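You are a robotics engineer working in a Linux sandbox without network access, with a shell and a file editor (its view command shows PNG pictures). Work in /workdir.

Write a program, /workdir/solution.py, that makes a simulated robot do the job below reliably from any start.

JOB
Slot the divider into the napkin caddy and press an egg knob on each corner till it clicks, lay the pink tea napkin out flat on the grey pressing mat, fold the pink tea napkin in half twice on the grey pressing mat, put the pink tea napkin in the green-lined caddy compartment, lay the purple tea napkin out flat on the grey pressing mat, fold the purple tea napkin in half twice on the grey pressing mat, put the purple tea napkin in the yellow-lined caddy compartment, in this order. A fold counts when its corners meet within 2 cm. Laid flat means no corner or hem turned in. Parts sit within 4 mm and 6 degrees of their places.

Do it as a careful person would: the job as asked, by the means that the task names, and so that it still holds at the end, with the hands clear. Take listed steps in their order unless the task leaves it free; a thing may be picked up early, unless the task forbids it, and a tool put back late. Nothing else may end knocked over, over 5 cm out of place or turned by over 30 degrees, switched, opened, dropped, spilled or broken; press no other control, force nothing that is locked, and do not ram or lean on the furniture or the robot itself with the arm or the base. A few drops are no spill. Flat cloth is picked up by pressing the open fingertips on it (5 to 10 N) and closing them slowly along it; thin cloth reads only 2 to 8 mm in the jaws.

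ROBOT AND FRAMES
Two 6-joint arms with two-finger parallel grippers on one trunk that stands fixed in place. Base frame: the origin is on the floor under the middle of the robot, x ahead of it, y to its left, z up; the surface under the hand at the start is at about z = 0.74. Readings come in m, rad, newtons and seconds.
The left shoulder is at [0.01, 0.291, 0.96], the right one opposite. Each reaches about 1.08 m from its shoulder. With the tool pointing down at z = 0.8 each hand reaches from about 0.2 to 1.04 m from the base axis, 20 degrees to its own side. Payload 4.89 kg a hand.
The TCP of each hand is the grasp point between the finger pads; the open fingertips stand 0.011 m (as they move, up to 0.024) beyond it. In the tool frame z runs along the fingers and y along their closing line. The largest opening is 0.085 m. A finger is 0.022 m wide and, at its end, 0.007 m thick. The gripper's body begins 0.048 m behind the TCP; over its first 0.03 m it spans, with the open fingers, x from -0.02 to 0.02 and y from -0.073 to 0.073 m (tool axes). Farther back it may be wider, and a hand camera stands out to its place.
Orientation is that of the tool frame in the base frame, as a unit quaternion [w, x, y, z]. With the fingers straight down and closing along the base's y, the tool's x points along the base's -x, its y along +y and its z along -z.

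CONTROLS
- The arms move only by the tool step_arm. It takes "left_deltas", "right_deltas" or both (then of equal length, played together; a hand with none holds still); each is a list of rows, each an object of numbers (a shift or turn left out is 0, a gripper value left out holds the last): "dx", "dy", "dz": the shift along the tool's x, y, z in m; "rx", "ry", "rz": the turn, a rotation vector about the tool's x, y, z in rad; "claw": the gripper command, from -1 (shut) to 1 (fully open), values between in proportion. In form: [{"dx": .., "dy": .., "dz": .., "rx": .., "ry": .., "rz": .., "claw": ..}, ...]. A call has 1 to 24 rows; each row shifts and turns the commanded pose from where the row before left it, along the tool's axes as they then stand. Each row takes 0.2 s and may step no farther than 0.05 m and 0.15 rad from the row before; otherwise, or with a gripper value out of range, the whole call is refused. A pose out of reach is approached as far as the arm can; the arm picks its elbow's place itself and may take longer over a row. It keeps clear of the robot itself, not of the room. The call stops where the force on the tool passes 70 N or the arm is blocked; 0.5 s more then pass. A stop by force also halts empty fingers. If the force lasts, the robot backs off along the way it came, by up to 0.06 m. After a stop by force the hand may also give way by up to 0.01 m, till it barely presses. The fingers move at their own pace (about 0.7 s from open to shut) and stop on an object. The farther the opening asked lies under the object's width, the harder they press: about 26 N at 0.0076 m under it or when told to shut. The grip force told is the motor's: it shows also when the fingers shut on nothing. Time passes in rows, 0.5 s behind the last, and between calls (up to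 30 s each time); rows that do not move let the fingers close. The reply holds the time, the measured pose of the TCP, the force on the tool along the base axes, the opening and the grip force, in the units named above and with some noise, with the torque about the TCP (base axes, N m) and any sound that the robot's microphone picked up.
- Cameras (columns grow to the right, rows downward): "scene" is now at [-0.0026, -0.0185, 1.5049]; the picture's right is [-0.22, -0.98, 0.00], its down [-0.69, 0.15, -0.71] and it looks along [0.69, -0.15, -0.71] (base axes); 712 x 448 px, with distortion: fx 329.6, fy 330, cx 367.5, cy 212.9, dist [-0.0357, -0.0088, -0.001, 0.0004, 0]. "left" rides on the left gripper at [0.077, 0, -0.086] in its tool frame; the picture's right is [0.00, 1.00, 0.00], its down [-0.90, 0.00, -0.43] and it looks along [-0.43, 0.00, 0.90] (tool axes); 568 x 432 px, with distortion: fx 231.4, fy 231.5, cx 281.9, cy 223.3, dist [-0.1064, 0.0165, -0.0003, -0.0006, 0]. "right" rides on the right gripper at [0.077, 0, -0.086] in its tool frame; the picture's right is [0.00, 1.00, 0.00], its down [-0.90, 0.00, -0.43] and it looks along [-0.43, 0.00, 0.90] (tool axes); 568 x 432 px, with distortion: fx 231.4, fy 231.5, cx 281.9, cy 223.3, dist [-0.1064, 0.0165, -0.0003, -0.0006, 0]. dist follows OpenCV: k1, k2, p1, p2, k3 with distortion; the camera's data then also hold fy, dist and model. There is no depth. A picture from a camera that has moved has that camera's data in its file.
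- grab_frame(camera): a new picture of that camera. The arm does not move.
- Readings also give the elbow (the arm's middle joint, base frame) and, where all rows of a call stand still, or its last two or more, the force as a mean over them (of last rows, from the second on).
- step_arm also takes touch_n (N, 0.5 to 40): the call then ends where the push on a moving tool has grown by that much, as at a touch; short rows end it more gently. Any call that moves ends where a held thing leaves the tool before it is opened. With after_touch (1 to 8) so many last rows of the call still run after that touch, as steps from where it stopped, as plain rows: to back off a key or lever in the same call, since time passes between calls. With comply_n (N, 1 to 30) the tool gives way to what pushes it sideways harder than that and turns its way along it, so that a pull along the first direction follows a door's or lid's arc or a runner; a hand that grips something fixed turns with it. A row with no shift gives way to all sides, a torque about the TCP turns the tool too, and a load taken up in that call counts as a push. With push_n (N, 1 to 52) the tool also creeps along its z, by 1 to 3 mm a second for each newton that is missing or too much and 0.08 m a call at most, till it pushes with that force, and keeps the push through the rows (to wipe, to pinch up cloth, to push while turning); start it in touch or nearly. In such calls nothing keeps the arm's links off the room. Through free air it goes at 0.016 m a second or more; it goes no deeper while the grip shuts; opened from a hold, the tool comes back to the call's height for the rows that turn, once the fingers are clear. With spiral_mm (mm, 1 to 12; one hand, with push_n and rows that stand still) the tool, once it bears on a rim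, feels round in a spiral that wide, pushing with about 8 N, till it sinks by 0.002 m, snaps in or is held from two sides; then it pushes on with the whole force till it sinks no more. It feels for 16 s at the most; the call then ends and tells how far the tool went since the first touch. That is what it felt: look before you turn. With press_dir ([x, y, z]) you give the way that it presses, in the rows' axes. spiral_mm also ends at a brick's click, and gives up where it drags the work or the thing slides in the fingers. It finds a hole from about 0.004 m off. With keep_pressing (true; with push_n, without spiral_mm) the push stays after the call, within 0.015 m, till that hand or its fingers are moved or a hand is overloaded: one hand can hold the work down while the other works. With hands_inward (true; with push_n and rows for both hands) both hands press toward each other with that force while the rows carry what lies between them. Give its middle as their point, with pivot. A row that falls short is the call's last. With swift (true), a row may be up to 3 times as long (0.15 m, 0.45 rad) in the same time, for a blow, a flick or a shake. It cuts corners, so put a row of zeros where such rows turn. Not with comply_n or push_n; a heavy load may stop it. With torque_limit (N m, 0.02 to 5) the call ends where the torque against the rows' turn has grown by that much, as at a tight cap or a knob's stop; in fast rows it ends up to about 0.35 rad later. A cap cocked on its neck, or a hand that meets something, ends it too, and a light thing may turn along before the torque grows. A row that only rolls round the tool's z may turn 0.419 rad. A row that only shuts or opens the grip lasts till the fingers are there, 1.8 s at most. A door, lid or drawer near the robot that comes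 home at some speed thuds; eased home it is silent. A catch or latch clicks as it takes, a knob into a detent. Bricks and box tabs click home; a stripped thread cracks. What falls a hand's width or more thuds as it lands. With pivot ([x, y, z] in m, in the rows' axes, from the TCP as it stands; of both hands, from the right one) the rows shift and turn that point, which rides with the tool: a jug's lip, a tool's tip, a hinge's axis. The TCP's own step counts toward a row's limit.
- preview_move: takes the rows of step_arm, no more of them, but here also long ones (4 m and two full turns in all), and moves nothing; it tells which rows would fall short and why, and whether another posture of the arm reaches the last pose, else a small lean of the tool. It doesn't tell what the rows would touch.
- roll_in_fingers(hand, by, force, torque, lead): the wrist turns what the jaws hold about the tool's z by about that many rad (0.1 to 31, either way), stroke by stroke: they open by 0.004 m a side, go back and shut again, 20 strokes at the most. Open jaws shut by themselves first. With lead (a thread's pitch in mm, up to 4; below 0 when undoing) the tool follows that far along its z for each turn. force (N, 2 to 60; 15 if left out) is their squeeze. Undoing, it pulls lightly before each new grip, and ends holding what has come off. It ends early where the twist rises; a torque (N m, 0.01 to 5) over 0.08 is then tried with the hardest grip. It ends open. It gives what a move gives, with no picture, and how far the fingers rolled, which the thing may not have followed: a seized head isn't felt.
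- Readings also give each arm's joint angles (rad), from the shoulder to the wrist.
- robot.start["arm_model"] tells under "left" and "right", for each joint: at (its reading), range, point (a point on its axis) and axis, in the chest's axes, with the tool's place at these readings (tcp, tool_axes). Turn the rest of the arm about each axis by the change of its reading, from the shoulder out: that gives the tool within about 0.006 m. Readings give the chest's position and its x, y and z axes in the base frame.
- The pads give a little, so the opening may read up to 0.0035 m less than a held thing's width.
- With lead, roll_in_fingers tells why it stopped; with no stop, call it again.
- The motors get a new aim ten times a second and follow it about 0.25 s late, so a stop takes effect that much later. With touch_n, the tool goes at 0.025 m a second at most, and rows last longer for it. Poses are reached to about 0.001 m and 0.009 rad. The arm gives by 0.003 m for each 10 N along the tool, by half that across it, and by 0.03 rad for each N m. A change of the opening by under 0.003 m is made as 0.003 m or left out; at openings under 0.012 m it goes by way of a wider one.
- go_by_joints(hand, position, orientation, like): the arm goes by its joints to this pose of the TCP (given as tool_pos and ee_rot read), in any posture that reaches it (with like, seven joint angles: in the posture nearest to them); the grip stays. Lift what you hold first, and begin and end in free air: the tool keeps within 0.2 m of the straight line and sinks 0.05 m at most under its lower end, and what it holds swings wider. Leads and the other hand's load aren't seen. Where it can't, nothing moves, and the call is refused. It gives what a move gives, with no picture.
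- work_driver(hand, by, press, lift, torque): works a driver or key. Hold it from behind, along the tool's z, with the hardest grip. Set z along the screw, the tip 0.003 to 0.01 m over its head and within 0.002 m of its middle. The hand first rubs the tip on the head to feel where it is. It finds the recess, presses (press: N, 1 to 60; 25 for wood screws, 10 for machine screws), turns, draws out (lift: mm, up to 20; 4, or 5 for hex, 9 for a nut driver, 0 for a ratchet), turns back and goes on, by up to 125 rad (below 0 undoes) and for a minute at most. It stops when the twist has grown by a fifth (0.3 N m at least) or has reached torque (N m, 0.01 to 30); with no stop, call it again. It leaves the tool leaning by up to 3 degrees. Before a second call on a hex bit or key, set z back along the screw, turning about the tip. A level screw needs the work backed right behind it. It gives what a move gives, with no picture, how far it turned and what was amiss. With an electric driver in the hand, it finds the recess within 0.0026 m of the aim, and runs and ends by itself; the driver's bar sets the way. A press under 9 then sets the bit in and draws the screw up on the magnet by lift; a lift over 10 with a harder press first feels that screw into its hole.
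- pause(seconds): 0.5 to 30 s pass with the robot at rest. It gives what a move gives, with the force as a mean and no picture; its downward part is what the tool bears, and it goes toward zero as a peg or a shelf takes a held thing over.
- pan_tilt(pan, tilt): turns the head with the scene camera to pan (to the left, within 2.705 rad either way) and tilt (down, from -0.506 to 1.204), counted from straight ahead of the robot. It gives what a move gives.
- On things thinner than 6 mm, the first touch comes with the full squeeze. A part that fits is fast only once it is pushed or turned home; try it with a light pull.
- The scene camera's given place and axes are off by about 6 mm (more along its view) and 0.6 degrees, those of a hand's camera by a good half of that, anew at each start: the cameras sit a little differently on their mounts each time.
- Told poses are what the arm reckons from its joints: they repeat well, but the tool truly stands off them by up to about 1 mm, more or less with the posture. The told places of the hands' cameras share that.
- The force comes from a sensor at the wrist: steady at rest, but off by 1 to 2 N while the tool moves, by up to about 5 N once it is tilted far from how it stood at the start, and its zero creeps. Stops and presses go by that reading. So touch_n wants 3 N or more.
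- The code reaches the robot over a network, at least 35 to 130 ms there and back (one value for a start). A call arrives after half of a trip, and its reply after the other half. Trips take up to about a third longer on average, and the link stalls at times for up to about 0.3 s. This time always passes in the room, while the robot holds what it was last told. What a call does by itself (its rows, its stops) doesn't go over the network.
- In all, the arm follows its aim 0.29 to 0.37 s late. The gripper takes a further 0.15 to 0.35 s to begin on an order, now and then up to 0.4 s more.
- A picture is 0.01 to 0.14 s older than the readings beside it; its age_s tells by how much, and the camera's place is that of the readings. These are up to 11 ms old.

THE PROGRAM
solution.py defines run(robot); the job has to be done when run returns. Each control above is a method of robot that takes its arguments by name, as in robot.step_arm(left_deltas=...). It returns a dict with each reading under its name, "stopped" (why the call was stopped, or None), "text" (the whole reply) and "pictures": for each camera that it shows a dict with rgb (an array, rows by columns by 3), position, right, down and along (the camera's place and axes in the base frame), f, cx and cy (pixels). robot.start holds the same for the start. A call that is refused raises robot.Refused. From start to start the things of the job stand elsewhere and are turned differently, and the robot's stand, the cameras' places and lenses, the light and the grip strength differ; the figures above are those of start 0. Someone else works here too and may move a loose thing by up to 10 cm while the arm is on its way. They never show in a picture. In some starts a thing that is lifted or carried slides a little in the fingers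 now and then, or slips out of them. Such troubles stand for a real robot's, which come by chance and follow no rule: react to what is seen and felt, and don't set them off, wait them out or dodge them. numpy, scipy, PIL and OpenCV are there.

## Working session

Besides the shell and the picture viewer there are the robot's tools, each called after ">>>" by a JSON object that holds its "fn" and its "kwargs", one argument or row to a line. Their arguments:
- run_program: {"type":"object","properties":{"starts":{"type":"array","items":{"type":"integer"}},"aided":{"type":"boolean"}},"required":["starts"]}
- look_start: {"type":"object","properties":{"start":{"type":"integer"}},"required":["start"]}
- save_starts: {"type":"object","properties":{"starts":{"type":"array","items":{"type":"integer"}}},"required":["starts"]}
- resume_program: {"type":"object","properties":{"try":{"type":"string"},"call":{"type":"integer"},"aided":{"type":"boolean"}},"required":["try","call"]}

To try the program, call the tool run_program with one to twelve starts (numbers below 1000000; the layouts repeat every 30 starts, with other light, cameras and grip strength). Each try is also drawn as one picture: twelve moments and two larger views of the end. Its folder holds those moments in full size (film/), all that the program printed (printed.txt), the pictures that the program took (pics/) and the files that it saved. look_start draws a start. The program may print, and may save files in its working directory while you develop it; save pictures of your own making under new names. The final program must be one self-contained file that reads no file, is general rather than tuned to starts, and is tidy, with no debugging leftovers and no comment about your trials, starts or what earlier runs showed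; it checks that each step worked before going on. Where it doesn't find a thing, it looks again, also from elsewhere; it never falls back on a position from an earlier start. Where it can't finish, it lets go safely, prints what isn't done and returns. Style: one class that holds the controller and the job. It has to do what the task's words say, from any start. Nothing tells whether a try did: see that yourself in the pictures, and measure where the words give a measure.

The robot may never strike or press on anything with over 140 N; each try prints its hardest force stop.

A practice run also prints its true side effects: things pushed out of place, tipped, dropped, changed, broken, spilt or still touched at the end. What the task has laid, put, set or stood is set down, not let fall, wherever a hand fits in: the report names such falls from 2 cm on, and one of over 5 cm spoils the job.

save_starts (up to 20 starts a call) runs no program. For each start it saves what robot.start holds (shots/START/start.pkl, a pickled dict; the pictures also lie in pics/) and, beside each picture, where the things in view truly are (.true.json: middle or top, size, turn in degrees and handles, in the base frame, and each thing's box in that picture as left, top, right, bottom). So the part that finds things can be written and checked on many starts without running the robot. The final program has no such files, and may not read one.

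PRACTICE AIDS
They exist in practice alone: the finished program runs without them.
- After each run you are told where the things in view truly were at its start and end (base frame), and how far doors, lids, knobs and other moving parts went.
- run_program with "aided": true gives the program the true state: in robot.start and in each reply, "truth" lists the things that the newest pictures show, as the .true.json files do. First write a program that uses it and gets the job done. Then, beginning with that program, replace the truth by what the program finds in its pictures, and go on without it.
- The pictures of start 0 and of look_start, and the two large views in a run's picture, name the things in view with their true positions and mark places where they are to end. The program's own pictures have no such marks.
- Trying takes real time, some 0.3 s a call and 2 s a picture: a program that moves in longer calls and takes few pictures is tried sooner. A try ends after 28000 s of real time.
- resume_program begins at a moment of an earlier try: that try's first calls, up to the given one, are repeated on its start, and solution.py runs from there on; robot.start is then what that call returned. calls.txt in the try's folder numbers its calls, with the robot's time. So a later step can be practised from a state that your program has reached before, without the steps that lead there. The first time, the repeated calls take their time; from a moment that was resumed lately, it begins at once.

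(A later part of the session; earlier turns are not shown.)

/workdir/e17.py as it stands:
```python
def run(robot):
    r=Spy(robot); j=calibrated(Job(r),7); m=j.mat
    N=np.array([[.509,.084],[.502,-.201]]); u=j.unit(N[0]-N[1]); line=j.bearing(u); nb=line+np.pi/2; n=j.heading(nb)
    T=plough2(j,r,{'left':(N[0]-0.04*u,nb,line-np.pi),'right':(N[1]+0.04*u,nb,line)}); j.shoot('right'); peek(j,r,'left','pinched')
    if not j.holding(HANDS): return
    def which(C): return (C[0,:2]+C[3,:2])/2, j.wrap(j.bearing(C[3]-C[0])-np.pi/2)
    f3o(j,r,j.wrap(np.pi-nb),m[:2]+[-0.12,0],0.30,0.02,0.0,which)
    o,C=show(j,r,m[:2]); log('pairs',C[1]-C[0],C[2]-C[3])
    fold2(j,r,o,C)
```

View /workdir/tmp/m.png

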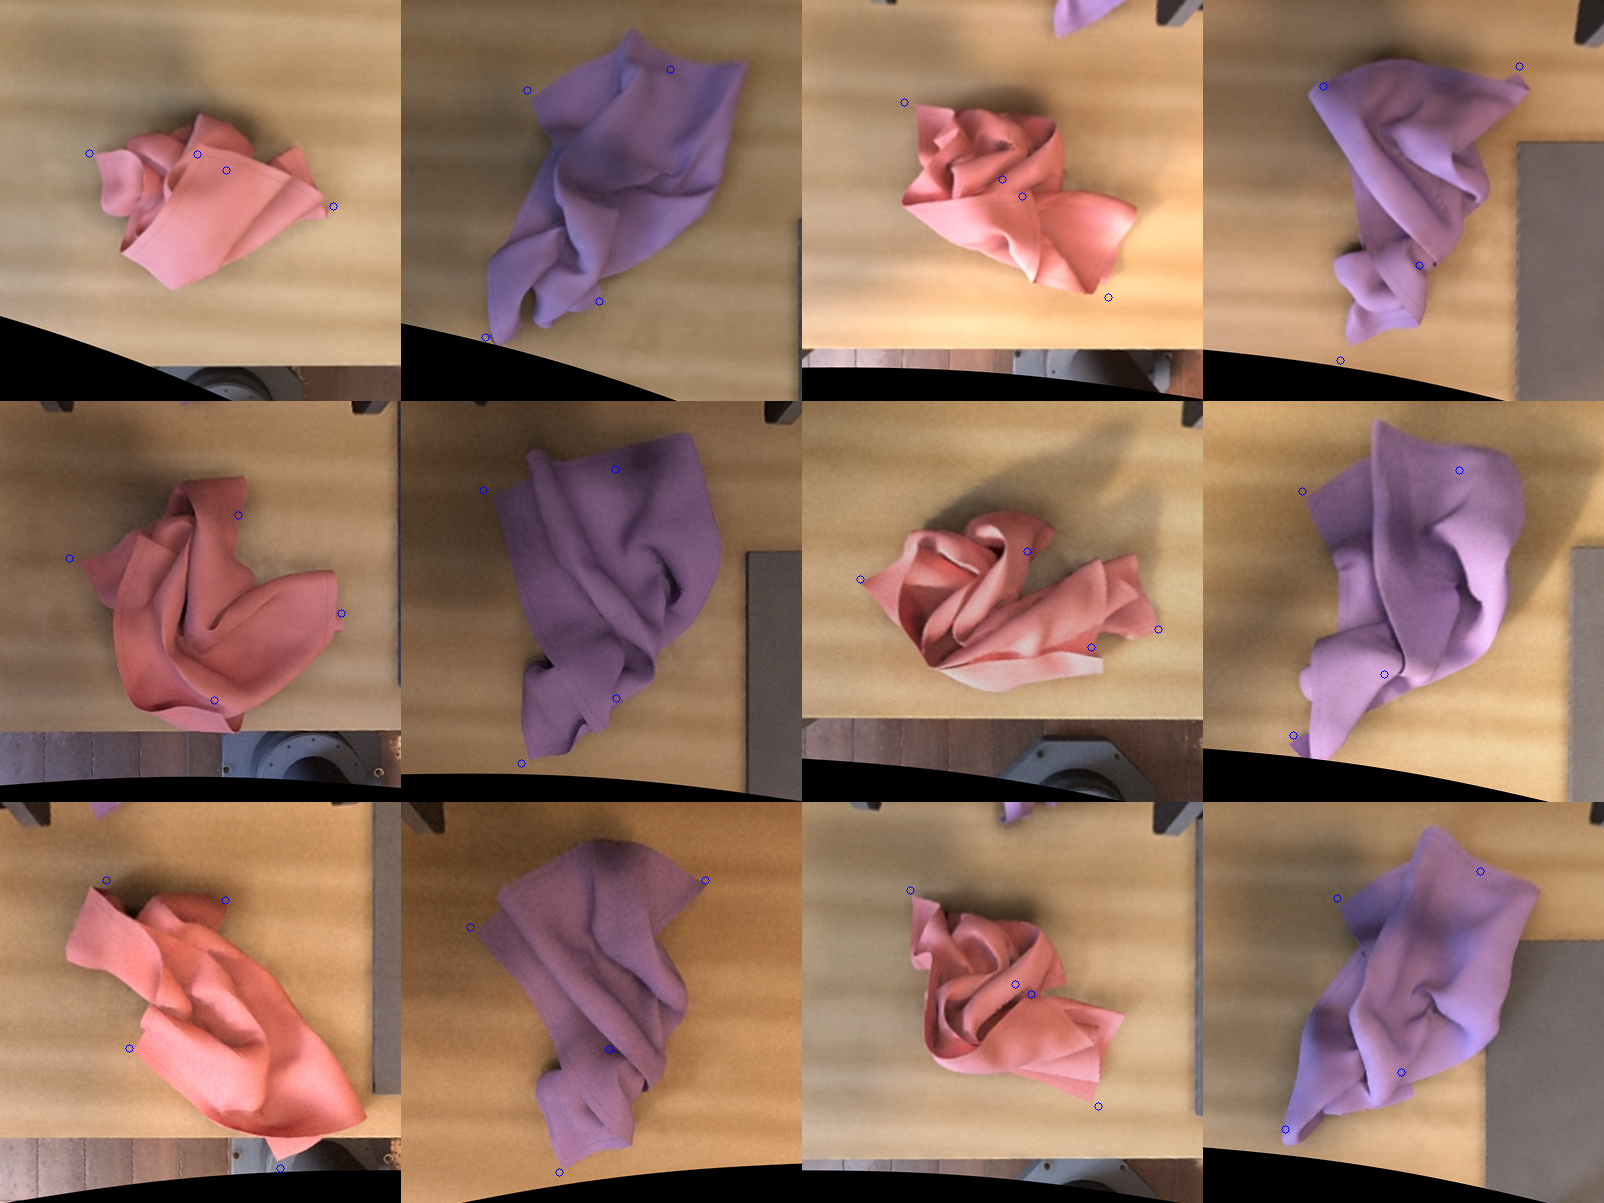

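```bash
cd /workdir && wc -l src/* lib8.py lib9.py e17.py dev.py && cat src/00_head.py src/10_motion.py
```

```text
   64 src/00_head.py
  167 src/10_motion.py
  209 src/20_camera.py
  111 src/30_survey.py
  240 src/40_assembly.py
   91 src/50_cloth.py
    3 src/99_run.py
   96 lib8.py
   71 lib9.py
    9 e17.py
   26 dev.py
 1087 total
"""Assemble the napkin caddy, then flatten, fold and stow two tea napkins.

A hand's pose is (x, y, z, yaw, lean, roll): yaw turns the downward tool about
the vertical, lean tips the fingers away from the camera's side, and roll tips
them along their closing line. A frame is (x, y, yaw) on the table.
"""
import cv2
import numpy as np
from scipy.optimize import least_squares
from scipy.spatial.transform import Rotation

HANDS = ("left", "right")
SIDE = {"left": 1.0, "right": -1.0}

# Arm and gripper geometry (m).
SHOULDER = (0.06, 0.42, 0.96)
ARM_SPAN, ARM_OFFSET, WRIST_LINK, TOOL_LENGTH = 0.809, 0.134, 0.1, 0.242
HAND_CAMERA = np.array([0.077, 0.0, -0.086])
JAW = 0.085
OPEN_TIP, TIP = 0.011, 0.0245  # the fingertips beyond the TCP, open and shut

# The things of the job (m).
TABLE_Z, MAT_Z, MAT_HALF = 0.740, 0.745, 0.19
RIM_Z, LINING_Z, PEG_Z = 0.773, 0.748, 0.7765
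CADDY_HALF = (0.206, 0.098)
PEG = (0.196, 0.085)
COMPARTMENT = 0.096
DIVIDER_HALF, DIVIDER_THICK, DIVIDER_Z, DIVIDER_TOP = 0.098, 0.010, 0.772, 0.797
SLOT_RISE = 0.007  # from the mat up to the slots' floor
EGG_Z, EGG_RISE = 0.760, 0.028  # an egg's middle on the mat, and from there up to a peg
EGG_HOLD = 0.015  # the TCP above a held egg's middle
NAPKIN = 0.30

# Colours as (tint, warmth) against the mat's grey: least and most of each.
COLOURS = {
    "wood": ((-0.32, -0.07), (0.22, 0.70)),
    "grey": ((-0.12, 0.12), (-0.25, 0.18)),
    "green": ((-1.30, -0.45), (-0.20, 0.50)),
    "yellow": ((-1.50, -0.42), (0.62, 2.00)),
    "brown": ((-0.10, 0.25), (0.36, 1.30)),
    "blue": ((-0.40, 0.08), (-1.30, -0.32)),
    "pink": ((0.21, 2.00), (0.02, 2.00)),
    "purple": ((0.25, 2.00), (-0.90, 0.12)),
}


class Job:
    """The controller and the job."""

    class Stuck(Exception):
        """A step cannot be finished."""

    def __init__(self, robot):
        self.robot = robot
        self.reading = robot.start
        self.aim, self.pose = {}, {}
        for hand in HANDS:
            self.pose[hand] = np.zeros(6)
            self.resync(hand)
        self.mount = {camera: np.zeros(6) for camera in ("scene",) + HANDS}
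        self.grey = {camera: np.array([0.05, 0.15]) for camera in self.mount}
        self.heard = set()
        self.table = self.mat = self.caddy = None

    # ------------------------------------------------------------ geometry

    @staticmethod
    def wrap(angle, period=2 * np.pi):
        return (angle + period / 2) % period - period / 2

    @staticmethod
    def heading(angle):
        return np.array([np.cos(angle), np.sin(angle)])

    @staticmethod
    def bearing(vector):
        return float(np.arctan2(vector[1], vector[0]))

    @staticmethod
    def unit(vector):
        return vector / max(np.linalg.norm(vector), 1e-9)

    @staticmethod
    def across(vector):
        return np.array([-vector[1], vector[0]])

    @staticmethod
    def rotation(yaw, lean, roll=0.0):
        return Rotation.from_euler("ZXY", [yaw, roll, np.pi - lean])

    @staticmethod
    def posed(place, z, yaw, lean=0.0, roll=0.0):
        return np.array([place[0], place[1], z, yaw, lean, roll])

    @staticmethod
    def raised(pose, dz):
        return pose + [0, 0, dz, 0, 0, 0]

    def placed(self, frame, points):
        """Points given in a frame (x, y, yaw) on the table, in the base frame."""
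        points = np.array(points, float)
        along = self.heading(frame[2])
        points[..., :2] = frame[:2] + points[..., :1] * along + points[..., 1:2] * self.across(along)
        return points

    def outward(self, hand, point):
        """Bearing of the arm's plane when the hand stands over a point."""
        offset = np.asarray(point[:2]) - [SHOULDER[0], SIDE[hand] * SHOULDER[1]]
        return self.bearing(offset) + SIDE[hand] * np.arcsin(min(ARM_OFFSET / np.linalg.norm(offset), 1.0))

    def reachable(self, hand, pose):
        tool = self.rotation(*pose[3:]).apply([0, 0, 1.0])
        wrist = np.asarray(pose[:3]) - TOOL_LENGTH * tool
        plane = self.outward(hand, wrist)
        normal = np.append(self.across(self.heading(plane)), 0.0)
        link = np.cross(tool, normal)
        if np.linalg.norm(link) < 0.5 or abs(pose[3] - plane) > 2.9:
            return False
        shoulder = np.array(SHOULDER) * [1, SIDE[hand], 1]
        span = wrist - WRIST_LINK * self.unit(link) + SIDE[hand] * ARM_OFFSET * normal - shoulder
        return 0.2 < np.linalg.norm(span) < ARM_SPAN

    def within_reach(self, hand, pose):
        """The pose, drawn toward the shoulder as far as it needs."""
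        pose = np.array(pose, float)
        for _ in range(60):
            if self.reachable(hand, pose):
                break
            pose[:2] -= 0.01 * self.heading(self.outward(hand, pose))
        return pose

    # -------------------------------------------------------------- motion

    def measured(self, hand):
        w, x, y, z = self.reading[hand + "_ee_rot"]
        return np.array(self.reading[hand + "_tool_pos"]), Rotation.from_quat([x, y, z, w])

    def height(self, hand):
        return self.reading[hand + "_tool_pos"][2]

    def opening(self, hand):
        return self.reading[hand + "_opening"]

    def resync(self, hand):
        """Take the commanded pose to be the measured one."""
        position, rotation = self.aim[hand] = self.measured(hand)
        closing, tool = rotation.apply([[0, 1.0, 0], [0, 0, 1.0]])
        yaw = self.bearing(closing) - np.pi / 2
        yaw = self.pose[hand][3] + self.wrap(yaw - self.pose[hand][3])
        roll = np.arcsin(closing[2])
        lean = np.arctan2(tool[:2] @ self.heading(yaw), -tool[2] / np.cos(roll))
        self.pose[hand] = np.array([*position, yaw, lean, roll])

    def move(self, paths, jaws=None, step=0.048, rest=0, **options):
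        """Take each hand through its poses, in step with the other; True if all rows ran."""
        paths = {hand: np.vstack([self.pose[hand], path]) for hand, path in paths.items()}
        legs = np.array([np.diff(path, axis=0) for path in paths.values()])
        counts = np.maximum(np.linalg.norm(legs[..., :3], axis=2) / step,
                            np.linalg.norm(legs[..., 3:], axis=2) / 0.135).max(axis=0)
        counts = np.maximum(np.ceil(counts - 1e-6), 1).astype(int)
        stations = {}
        for hand, path in paths.items():
            parts = [np.linspace(a, b, n + 1)[1:] for a, b, n in zip(path, path[1:], counts)]
            stations[hand] = np.vstack(parts + [path[-1]] * rest)
        total = counts.sum() + rest
        for first in range(0, total, 24):
            if not self.play({hand: rows[first:first + 24] for hand, rows in stations.items()}, jaws, options):
                return False
        return True

    def play(self, stations, jaws, options):
        """One step_arm call with a row for each station; jaws is one width or one a row."""
        deltas = {}
        for hand, poses in stations.items():
            rows = deltas[hand + "_deltas"] = []
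            for index, pose in enumerate(poses):
                position, rotation = self.aim[hand]
                self.aim[hand] = (pose[:3], self.rotation(*pose[3:]))
                shift = rotation.inv().apply(pose[:3] - position)
                turn = (rotation.inv() * self.aim[hand][1]).as_rotvec()
                rows.append(dict(zip(("dx", "dy", "dz", "rx", "ry", "rz"), map(float, [*shift, *turn]))))
                if jaws is not None:
                    width = np.broadcast_to(jaws, len(poses))[index]
                    rows[-1]["claw"] = float(np.clip(2 * width / JAW - 1, -1, 1))
            self.pose[hand] = np.array(poses[-1])
        self.reading = self.robot.step_arm(**deltas, **options)
        self.heard.update(sound for sound in ("snap",) if sound in self.reading["text"])
        whole = not self.reading["stopped"] and "out of reach" not in self.reading["text"]
        for hand in stations:
            astray = np.linalg.norm(self.measured(hand)[0] - self.aim[hand][0]) > 0.004
            free = np.linalg.norm(self.reading[hand + "_ft_force"]) < 5.0
            if not whole or (astray and free):
                self.resync(hand)
        return whole

    def arrive(self, hand, pose, jaws=None):
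        """Go to a pose and take out what the readings show to be left over."""
        pose = np.array(pose, float)
        self.move({hand: [pose]}, jaws, rest=1)
        for _ in range(3):
            position, rotation = self.measured(hand)
            turn = (rotation.inv() * self.rotation(*pose[3:])).magnitude()
            if np.linalg.norm(position[:2] - pose[:2]) < 0.0005 and turn < 0.007:
                break
            self.aim[hand] = ((position + pose[:3]) / 2, rotation)
            self.move({hand: [pose]}, rest=1)

    def shifted(self, hand, dz):
        return self.raised(self.pose[hand], dz)

    def set_jaws(self, hands, width):
        self.move({hand: [self.pose[hand]] for hand in hands}, width)

    def travel(self, goals, jaws=None, clearance=0.90):
        """Go to poses by way of a height that clears everything on the table."""
        paths = {}
        for hand, goal in goals.items():
            start, over = self.pose[hand].copy(), np.array(goal, float)
            start[2], over[2] = max(start[2], clearance), max(over[2], clearance)
            paths[hand] = [self.within_reach(hand, start), self.within_reach(hand, over), goal]
        return self.move(paths, jaws, rest=1)

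    def parking(self, hand):
        return self.posed((0.46, SIDE[hand] * 0.56), 1.08, 0.0)

    def park(self, hands=HANDS):
        away = {hand: self.parking(hand) for hand in hands
                if np.linalg.norm(self.pose[hand] - self.parking(hand)) > 0.02}
        if away:
            self.travel(away)
```

```bash
cd /workdir && cat src/20_camera.py src/30_survey.py src/50_cloth.py src/99_run.py
```

```text
    # ------------------------------------------------------------- cameras

    def shoot(self, camera):
        picture = dict(self.robot.grab_frame(camera=camera)["pictures"][camera], name=camera)
        if camera in HANDS:
            picture.update(jaws=self.opening(camera), tool=self.measured(camera))
        return picture

    def viewpoint(self, hand, target, height, yaw):
        """A pose from which the hand's camera sees a point clear of the fingers."""
        for back in np.arange(0.0, 0.5, 0.01):
            offset = back * self.heading(self.outward(hand, target))
            lean = np.arctan2(offset @ self.heading(yaw), height) - 0.14
            lens = np.append(np.asarray(target[:2]) - offset, MAT_Z + height)
            pose = np.array([*(lens - self.rotation(yaw, lean).apply(HAND_CAMERA)), yaw, lean, 0.0])
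            if self.reachable(hand, pose):
                break
        return pose

    def look(self, hand, target, height, yaw):
        empty = self.reading[hand + "_gripper_force"] < 1.0
        self.travel({hand: self.viewpoint(hand, target, height, yaw)}, JAW if empty else None, 0.86)
        return self.shoot(hand)

    def lens(self, picture):
        """The camera's place and axes (rows: right, down, along), with its mount's error taken out."""
        axes = np.array([picture["right"], picture["down"], picture["along"]])
        error = self.mount[picture["name"]]
        return picture["position"] + error[:3] @ axes, Rotation.from_rotvec(error[3:]).as_matrix() @ axes

    def project(self, picture, points):
        """Pixels of points in the base frame; those outside the lens's field get (-1, -1)."""
        position, axes = self.lens(picture)
        local = (np.asarray(points) - position) @ axes.T
        x, y = (local[..., i] / np.maximum(local[..., 2], 1e-3) for i in (0, 1))
        k1, k2, p1, p2, k3 = picture["dist"]
        r2 = x * x + y * y
        gain = 1 + r2 * (k1 + r2 * (k2 + r2 * k3))
        u = picture["f"] * (x * gain + 2 * p1 * x * y + p2 * (r2 + 2 * x * x)) + picture["cx"]
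        v = picture["fy"] * (y * gain + 2 * p2 * x * y + p1 * (r2 + 2 * y * y)) + picture["cy"]
        return np.where((r2 < 3.2)[..., None], np.stack([u, v], axis=-1), -1.0)

    def rays(self, picture, pixels):
        matrix = np.array([[picture["f"], 0, picture["cx"]], [0, picture["fy"], picture["cy"]], [0, 0, 1.0]])
        flat = cv2.undistortPointsIter(np.reshape(pixels, (-1, 1, 2)).astype(float), matrix,
                                       np.asarray(picture["dist"], float), None, None,
                                       (cv2.TERM_CRITERIA_COUNT, 30, 0))[:, 0]
        return np.column_stack([flat, np.ones(len(flat))]) @ self.lens(picture)[1]

    def on_plane(self, picture, pixels, z):
        """Where the rays of pixels meet the level z."""
        position, rays = self.lens(picture)[0], self.rays(picture, pixels)
        return (position + rays * ((z - position[2]) / rays[:, 2:]))[:, :2].reshape(np.shape(pixels))

    def sample(self, picture, points):
        """The picture's colours at points of the base frame, and which of them are in view."""
        pixels = self.project(picture, points).astype(np.float32)
        u, v = pixels[..., 0], pixels[..., 1]
        rows, columns = picture["rgb"].shape[:2]
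        seen = (u > 1) & (u < columns - 2) & (v > 1) & (v < rows - 2)
        if picture["name"] in HANDS:
            aside, below = np.abs(u - picture["cx"]), v - picture["cy"]
            gap = 1700 * picture["jaws"] / 2 - 8
            seen &= (below < np.maximum(8, 0.75 * (aside - gap - 45))) | ((aside < gap) & (below < 120))
        return cv2.remap(picture["rgb"].astype(np.float32), u, v, cv2.INTER_LINEAR), seen

    def chroma(self, picture, rgb):
        """Tint (green to magenta) and warmth (blue to orange), which shade leaves alone."""
        red, green, blue = np.moveaxis(np.log(rgb + 4.0), -1, 0)
        return np.stack([red + blue - 2 * green, red - blue], axis=-1) - self.grey[picture["name"]]

    def overhead(self, picture, centre, half, z, cell):
        """The picture redrawn as a map of the level z: rows run along y, columns along x."""
        steps = np.arange(-round(half / cell), round(half / cell) + 1) * cell
        x, y = np.meshgrid(centre[0] + steps, centre[1] + steps)
        rgb, seen = self.sample(picture, np.stack([x, y, np.full_like(x, z)], axis=-1))
        rgb = cv2.GaussianBlur(rgb, (0, 0), 0.8)
        return dict(rgb=rgb, chroma=self.chroma(picture, rgb), seen=seen, cell=cell,
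                    xy=np.stack([x, y], axis=-1))

    @staticmethod
    def coloured(view, colour):
        low, high = np.array(COLOURS[colour]).T
        within = np.all((view["chroma"] > low) & (view["chroma"] < high), axis=-1)
        return within & view["seen"] & (view["rgb"].max(axis=-1) > 45)

    @staticmethod
    def inside(view, polygon, margin=0.0):
        """The part of a map that lies in a polygon, grown or shrunk by a margin."""
        mask = np.zeros(view["seen"].shape, np.uint8)
        corners = [np.round((polygon - view["xy"][0, 0]) / view["cell"]).astype(np.int32)]
        cv2.fillPoly(mask, corners, 1)
        if margin:
            cv2.polylines(mask, corners, True, int(margin > 0), max(round(2 * abs(margin) / view["cell"]), 1))
        return mask > 0

    @staticmethod
    def blobs(view, mask, least, smooth=0.0):
        """Connected patches of at least that area and thicker than smooth, largest first."""
        size = 2 * int(smooth / view["cell"] / 2) + 1
        kernel = cv2.getStructuringElement(cv2.MORPH_ELLIPSE, (size, size))
        mask = cv2.morphologyEx(mask.astype(np.uint8), cv2.MORPH_OPEN, kernel)
        count, labels, stats, _ = cv2.connectedComponentsWithStats(mask)
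        areas = stats[:, cv2.CC_STAT_AREA] * view["cell"] ** 2
        return [labels == i for i in sorted(range(1, count), key=lambda i: -areas[i]) if areas[i] >= least]

    @staticmethod
    def hull(points):
        return cv2.convexHull(np.asarray(points, np.float32))[:, 0].astype(float)

    @staticmethod
    def box(points):
        """Middle, half sides (the longer first) and bearing of the smallest box round points."""
        centre, size, angle = cv2.minAreaRect(np.asarray(points, np.float32))
        return np.array(centre), np.sort(size)[::-1] / 2, np.radians(angle + 90 * (size[0] < size[1]))

    # ------------------------------------------------- fitting to outlines

    @staticmethod
    def rectangle(centre, half, low, high, weights):
        """Edges of a rectangle: ends, outward normal, the level that shows from outside and from
        inside, and the mix of red, green and blue that rises outward across them."""
        edges = []
        for normal in np.array([[1.0, 0], [0, 1], [-1, 0], [0, -1]]):
            middle, run = centre + normal * half, normal[::-1] * np.maximum(np.array(half) - 0.015, 0.003)
            edges.append((middle - run, middle + run, normal, low, high, np.array(weights, float)))
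        return edges

    def edge_marks(self, picture, frame, edges, reach):
        """Pixels at which the picture shows the edges of a thing that stands near frame."""
        steps = np.linspace(-reach, reach, 41)
        eye = self.lens(picture)[0][:2] - frame[:2]
        eye = np.array([eye @ self.heading(frame[2]), eye @ self.across(self.heading(frame[2]))])
        marks = []
        for start, end, normal, outer, inner, weights in edges:
            z = outer if (eye - start) @ normal > 0 else inner
            local = np.linspace(start, end, 30)[:, None] + steps[:, None] * normal
            points = self.placed(frame, np.concatenate([local, np.full(local.shape[:2] + (1,), z)], axis=-1))
            rgb, seen = self.sample(picture, points)
            profile = cv2.GaussianBlur((rgb @ weights).astype(np.float32), (0, 0), 1.5, sigmaY=0.01)
            slope = np.gradient(profile, axis=1)
            rows, peak = np.arange(len(slope)), slope[:, 3:-3].argmax(axis=1) + 3
            left, top, right = (slope[rows, peak + i] for i in (-1, 0, 1))
            rise = profile[rows, np.minimum(peak + 6, 40)] - profile[rows, np.maximum(peak - 6, 0)]
            good = seen.all(axis=1) & (rise > 12) & (top > left) & (top > right)
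            part = 0.5 * (left - right) / np.minimum(left - 2 * top + right, -1e-6)
            found = points[rows, peak] + part[:, None] * (points[rows, peak + 1] - points[rows, peak])
            if good.sum() >= 4:
                marks.append((picture, self.project(picture, found[good]), z, normal, start @ normal))
        return marks

    def finger_marks(self, picture):
        """Pixels at which a hand's picture shows the inner edges of its two open fingertips."""
        position, rotation = picture["tool"]
        ys = np.outer([1, -1], picture["jaws"] / 2 + np.linspace(-0.012, 0.012, 81))
        points = position + rotation.apply(np.column_stack([0 * ys.ravel(), ys.ravel(), 0 * ys.ravel() + OPEN_TIP]))
        light = np.log(self.sample(picture, points.reshape(2, 81, 3))[0].sum(axis=-1) + 12)
        edge = np.gradient(cv2.GaussianBlur(light, (0, 0), 2.0, sigmaY=0.01), axis=1).argmin(axis=1)
        return self.project(picture, points.reshape(2, 81, 3)[[0, 1], edge])

    def off_middle(self, picture, pixels):
        """How far the middle between two pixels, at the fingertips, seems to lie aside of the tool's axis."""
        position, rotation = picture["tool"]
        origin, rays = (rotation.inv().apply(part) for part in (self.lens(picture)[0] - position,
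                                                                 self.rays(picture, pixels)))
        return np.mean(origin[1] + rays[:, 1] * (OPEN_TIP - origin[2]) / rays[:, 2])

    def fit(self, pictures, frame, edges, reaches, calibrate=()):
        """Refine a thing's frame, and the mounts of the cameras named, on its edges in pictures.
        Returns the frame and how many marks lie on the edges."""
        def misses(values):
            for index, camera in enumerate(calibrate):
                self.mount[camera] = values[3 + 6 * index:9 + 6 * index]
            gaps = [(self.on_plane(picture, pixels, z) - values[:2])
                    @ self.placed(np.array([0, 0, values[2]]), normal) - offset
                    for picture, pixels, z, normal, offset in marks]
            aside = np.repeat([self.off_middle(*pair) for pair in fingers], 40)
            return np.concatenate(gaps + [aside, values[3:] * 0.15, (values[:3] - frame) * 0.01]) * 1000

        fingers = [(picture, self.finger_marks(picture)) for picture in pictures if calibrate and "tool" in picture]
        values = np.concatenate([frame] + [self.mount[camera] for camera in calibrate])
        for reach in reaches:
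            marks = [mark for picture in pictures for mark in self.edge_marks(picture, values[:3], edges, reach)]
            if not marks:
                return frame, 0
            values = least_squares(misses, values, loss="soft_l1", f_scale=reach * 50, x_scale=0.01).x
        return values[:3], int(np.sum(np.abs(misses(values)[:-len(values) - 40 * len(fingers)]) < 2.0))

    def round_outline(self, picture, centre, z, radii, weights):
        """Fit an ellipse to the rim of a round thing at the level z, across which a mix of red, green
        and blue falls. Returns its middle, half axes (the longer first) and bearing, or None."""
        steps = np.linspace(*radii, 40)
        rays = self.heading(np.linspace(0, 2 * np.pi, 48, endpoint=False)).T
        for _ in range(3):
            points = centre + rays[:, None] * steps[:, None]
            rgb, _ = self.sample(picture, np.concatenate([points, np.full((48, 40, 1), z)], axis=-1))
            profile = cv2.GaussianBlur((rgb @ weights).astype(np.float32), (0, 0), 1.5, sigmaY=0.7)
            if np.median(profile[:, 0] - profile[:, -1]) < 8:
                return None
            rim = points[np.arange(48), np.gradient(profile, axis=1).argmin(axis=1)]
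            for keep in (42, 36, 36):
                middle, size, angle = cv2.fitEllipse((1000 * rim).astype(np.float32))
                local = self.placed(np.array([0, 0, -np.radians(angle)]), 1000 * rim - middle)
                rim = rim[np.argsort(np.abs(np.linalg.norm(2 * local / size, axis=1) - 1))[:keep]]
            if not np.linalg.norm(np.array(middle) / 1000 - centre) < radii[1]:
                return None
            centre = np.array(middle) / 1000
        return centre, np.sort(size)[::-1] / 2000, np.radians(angle + 90 * (size[0] < size[1]))

    # -------------------------------------------------------------- survey

    def mat_edges(self):
        return self.rectangle(np.zeros(2), (MAT_HALF, MAT_HALF), TABLE_Z, MAT_Z, (1, 0, -1))

    def caddy_edges(self):
        edges = self.rectangle(np.zeros(2), CADDY_HALF, TABLE_Z, RIM_Z, (1, 0, -1))
        for sign in (1, -1):
            lining = self.rectangle(np.array([sign * COMPARTMENT, 0]), (0.09, 0.09), RIM_Z, LINING_Z, (0, -1, 1))
            for start, end, normal, outer, inner, weights in lining:
                on_floor = normal[0] == -sign
                edges.append((start, end, normal, inner if on_floor else outer, inner, weights))
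        return edges

    def table_view(self, picture, z=MAT_Z, cell=0.003):
        return self.overhead(picture, (0.75, -0.1), 0.95, z, cell)

    def spot_table_and_mat(self, picture):
        view = self.table_view(picture, cell=0.004)
        wood = self.blobs(view, self.coloured(view, "wood") & (view["xy"][..., 0] < 1.3), 0.01, 0.02)
        if not wood:
            return False
        light = np.median(view["rgb"][wood[0]][:, 1])
        wood = [part for part in wood if np.median(view["rgb"][part][:, 1]) > 0.7 * light]
        self.table = cv2.boxPoints(cv2.minAreaRect(view["xy"][np.any(wood, axis=0)].astype(np.float32)))
        grey = self.coloured(view, "grey") & self.inside(view, self.table)
        grey = cv2.morphologyEx(grey.astype(np.uint8), cv2.MORPH_CLOSE, np.ones((3, 3), np.uint8))
        for patch in self.blobs(view, grey, 0.05, 0.035):
            centre, half, yaw = self.box(view["xy"][patch])
            if np.abs(half - MAT_HALF).max() < 0.035:
                self.mat = np.array([*centre, self.wrap(yaw, np.pi / 2)])
                return True
        return False

    def on_mat(self, point, margin=0.0):
        return np.abs(self.placed(self.mat * [0, 0, -1], point[:2] - self.mat[:2])).max() < MAT_HALF + margin

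    def balance(self, picture):
        """Take the camera's colour cast from the mat."""
        view = self.overhead(picture, self.mat, MAT_HALF - 0.02, MAT_Z, 0.005)
        if view["seen"].mean() > 0.3:
            self.grey[picture["name"]] += np.median(view["chroma"][view["seen"]], axis=0)

    def calibrate(self, pictures):
        """Place the mat and correct the cameras' mounts by its edges."""
        self.mat, _ = self.fit(pictures, self.mat, self.mat_edges(), (0.03,))
        self.mat, marks = self.fit(pictures, self.mat, self.mat_edges(), (0.018, 0.008), tuple(self.mount))
        for picture in {picture["name"]: picture for picture in pictures}.values():
            self.balance(picture)
        return marks > 40 * len(pictures)

    def survey(self):
        self.park()
        pan, tilt = self.reading["head pan, tilt"]
        for turn in (0.0, 0.3, -0.3):
            if turn:
                self.reading = self.robot.pan_tilt(pan=pan + turn, tilt=tilt)
            pictures = [self.shoot("scene")]
            if not self.spot_table_and_mat(pictures[0]):
                continue
            for hand in HANDS:
                for swing, height in ((1.5, 0.38), (0.0, 0.30), (-1.5, 0.38)):
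                    yaw = self.outward(hand, self.mat) - SIDE[hand] * swing
                    pictures.append(self.look(hand, self.mat, height, yaw))
                self.park([hand])
            if self.calibrate(pictures):
                return
        raise self.Stuck("the pressing mat was not found")

    def spot_caddy(self, picture):
        """The caddy's rough frame, with x toward the green lining."""
        view = self.table_view(picture, LINING_Z + 0.01, 0.004)
        on_table = self.inside(view, self.table)
        linings = [self.blobs(view, self.coloured(view, colour) & on_table, 0.006, 0.015)
                   for colour in ("green", "yellow")]
        if not all(linings):
            return None
        green, yellow = (view["xy"][found[0]].mean(axis=0) for found in linings)
        return np.array([*(green + yellow) / 2, self.bearing(green - yellow)])

    def views_of_table(self):
        """Pictures that cover the table between them, taken one by one as they are asked for."""
        self.park()
        yield self.shoot("scene")
        for hand, aside in (("right", 0.0), ("right", -0.36), ("left", 0.34)):
            self.park([other for other in HANDS if other != hand])
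            for ahead in (0.0, 0.22):
                target = self.mat[:2] + [ahead, aside]
                yield self.look(hand, target, 0.38, self.outward(hand, target))

    def locate_caddy(self):
        """Measure the caddy's frame from above, wherever it is now; returns the picture."""
        def guesses():
            if self.caddy is not None:
                yield self.caddy
            yield from map(self.spot_caddy, self.views_of_table())

        for guess in guesses():
            for _ in range(0 if guess is None else 2):
                self.park(["left"])
                picture = self.look("right", guess, 0.30, self.wrap(guess[2], np.pi) + np.pi / 2)
                rough = self.spot_caddy(picture)
                if rough is None:
                    break
                frame, marks = self.fit([picture], rough, self.caddy_edges(), (0.025, 0.01, 0.005))
                if marks > 130 and np.linalg.norm(frame[:2] - guess[:2]) < 0.04:
                    self.caddy = frame
                    return picture
                guess = rough
        raise self.Stuck("the caddy was not found")

    # ------------------------------------------------------- seeing napkins

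    def napkin_outline(self, picture, colour):
        """A napkin's outline in a picture, anticlockwise, and whether all of it is in view; or None."""
        view = self.table_view(picture, cell=0.004)
        patches = self.blobs(view, self.coloured(view, colour) & self.inside(view, self.table, -0.01), 0.004, 0.012)
        if not patches:
            return None
        view = self.overhead(picture, view["xy"][patches[0]].mean(axis=0), 0.3, MAT_Z, 0.001)
        patches = self.blobs(view, self.coloured(view, colour) & self.inside(view, self.table, 0.01), 0.003, 0.003)
        if not patches:
            return None
        patch = patches[0].astype(np.uint8)
        contour = cv2.findContours(patch, cv2.RETR_EXTERNAL, cv2.CHAIN_APPROX_NONE)[0][0][::-1, 0]
        whole = view["seen"][cv2.dilate(patch, np.ones((7, 7), np.uint8)) > 0].all()
        return view["xy"][contour[:, 1], contour[:, 0]], whole

    def see_napkin(self, colour, near):
        """A napkin's whole outline from above."""
        def guesses():
            yield near
            for picture in self.views_of_table():
                found = self.napkin_outline(picture, colour)
                yield found and self.box(found[0])[0]

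        for guess in guesses():
            for height in () if guess is None else (0.42, 0.5, 0.58):
                hand = "left" if guess[1] > -0.05 else "right"
                self.park([other for other in HANDS if other != hand])
                found = self.napkin_outline(self.look(hand, guess, height, self.outward(hand, guess)), colour)
                if found is None:
                    break
                if found[1]:
                    return found[0]
                guess = self.box(found[0])[0]
        raise self.Stuck(f"the {colour} napkin was not found")

    def vertices(self, outline, tolerance=0.005):
        """The outline's bends: their places, inner angles and outward bisectors."""
        points = cv2.approxPolyDP(outline.astype(np.float32), tolerance, True)[:, 0].astype(float)
        while True:
            ahead = np.roll(points, -1, axis=0) - points
            bearings = np.arctan2(ahead[:, 1], ahead[:, 0])
            turns = self.wrap(bearings - np.roll(bearings, 1))
            slightest = np.abs(turns).argmin()
            if abs(turns[slightest]) > 0.25 or len(points) < 4:
                return points, np.pi - turns, bearings - turns / 2 - np.pi / 2
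            points = np.delete(points, slightest, axis=0)

    # ----------------------------------------------------- handling napkins

    def reaching(self, hand, place, z, yaw, level=False):
        """The pose with the shut fingertips at a place, tipped outward no more than reach needs, or None.
        With level, both fingertips stay at one height."""
        turn = self.outward(hand, place) - yaw
        way = np.array([np.sign(np.cos(turn)), 0.0]) if level else self.heading(turn)
        for tilt in np.arange(0.0, 0.55 if level else 1.2, 0.05):
            pose = self.posed(place, z, yaw, *(tilt * way))
            pose[:3] -= self.rotation(*pose[3:]).apply([0, 0, TIP])
            if self.reachable(hand, pose) and self.reachable(hand, self.raised(pose, -0.01)):
                return pose
        return None

    def fingertips(self, hand):
        return self.pose[hand][:3] + self.rotation(*self.pose[hand][3:]).apply([0, 0, TIP])

    def floor(self, place):
        return MAT_Z if self.on_mat(place) else TABLE_Z

    def pinch(self, poses, width=0.022, force=7.0):
        """Press the open fingertips on cloth and shut them along it; True if every hand got some."""
        self.travel({hand: self.raised(pose, 0.03) for hand, pose in poses.items()}, width, 0.84)
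        self.move({hand: [self.raised(pose, 0.003)] for hand, pose in poses.items()}, step=0.015)
        still = {hand: [self.pose[hand]] for hand in poses}
        self.move(still, rest=1, push_n=force)
        self.move(still, [width * 0.7, width * 0.35, 0.0], rest=2, push_n=force)
        self.move({hand: [self.raised(pose, 0.012)] for hand, pose in poses.items()}, step=0.01)
        return self.holding(poses)

    def holding(self, hands):
        return all(self.opening(hand) > 0.0005 for hand in hands)

    def carry(self, tracks, step=0.03):
        """Take the fingertips through waypoints (x, y, z, yaw); True if all hands still hold their cloth."""
        paths = {hand: [self.reaching(hand, point, *point[2:]) for point in track] for hand, track in tracks.items()}
        return self.move(paths, step=step, rest=1) and self.holding(tracks)

    def release(self, hands, width=0.03):
        self.set_jaws(hands, width)
        self.move({hand: [self.within_reach(hand, self.shifted(hand, 0.06))] for hand in hands}, step=0.02)


def run(robot):
    Job(robot).run()
```

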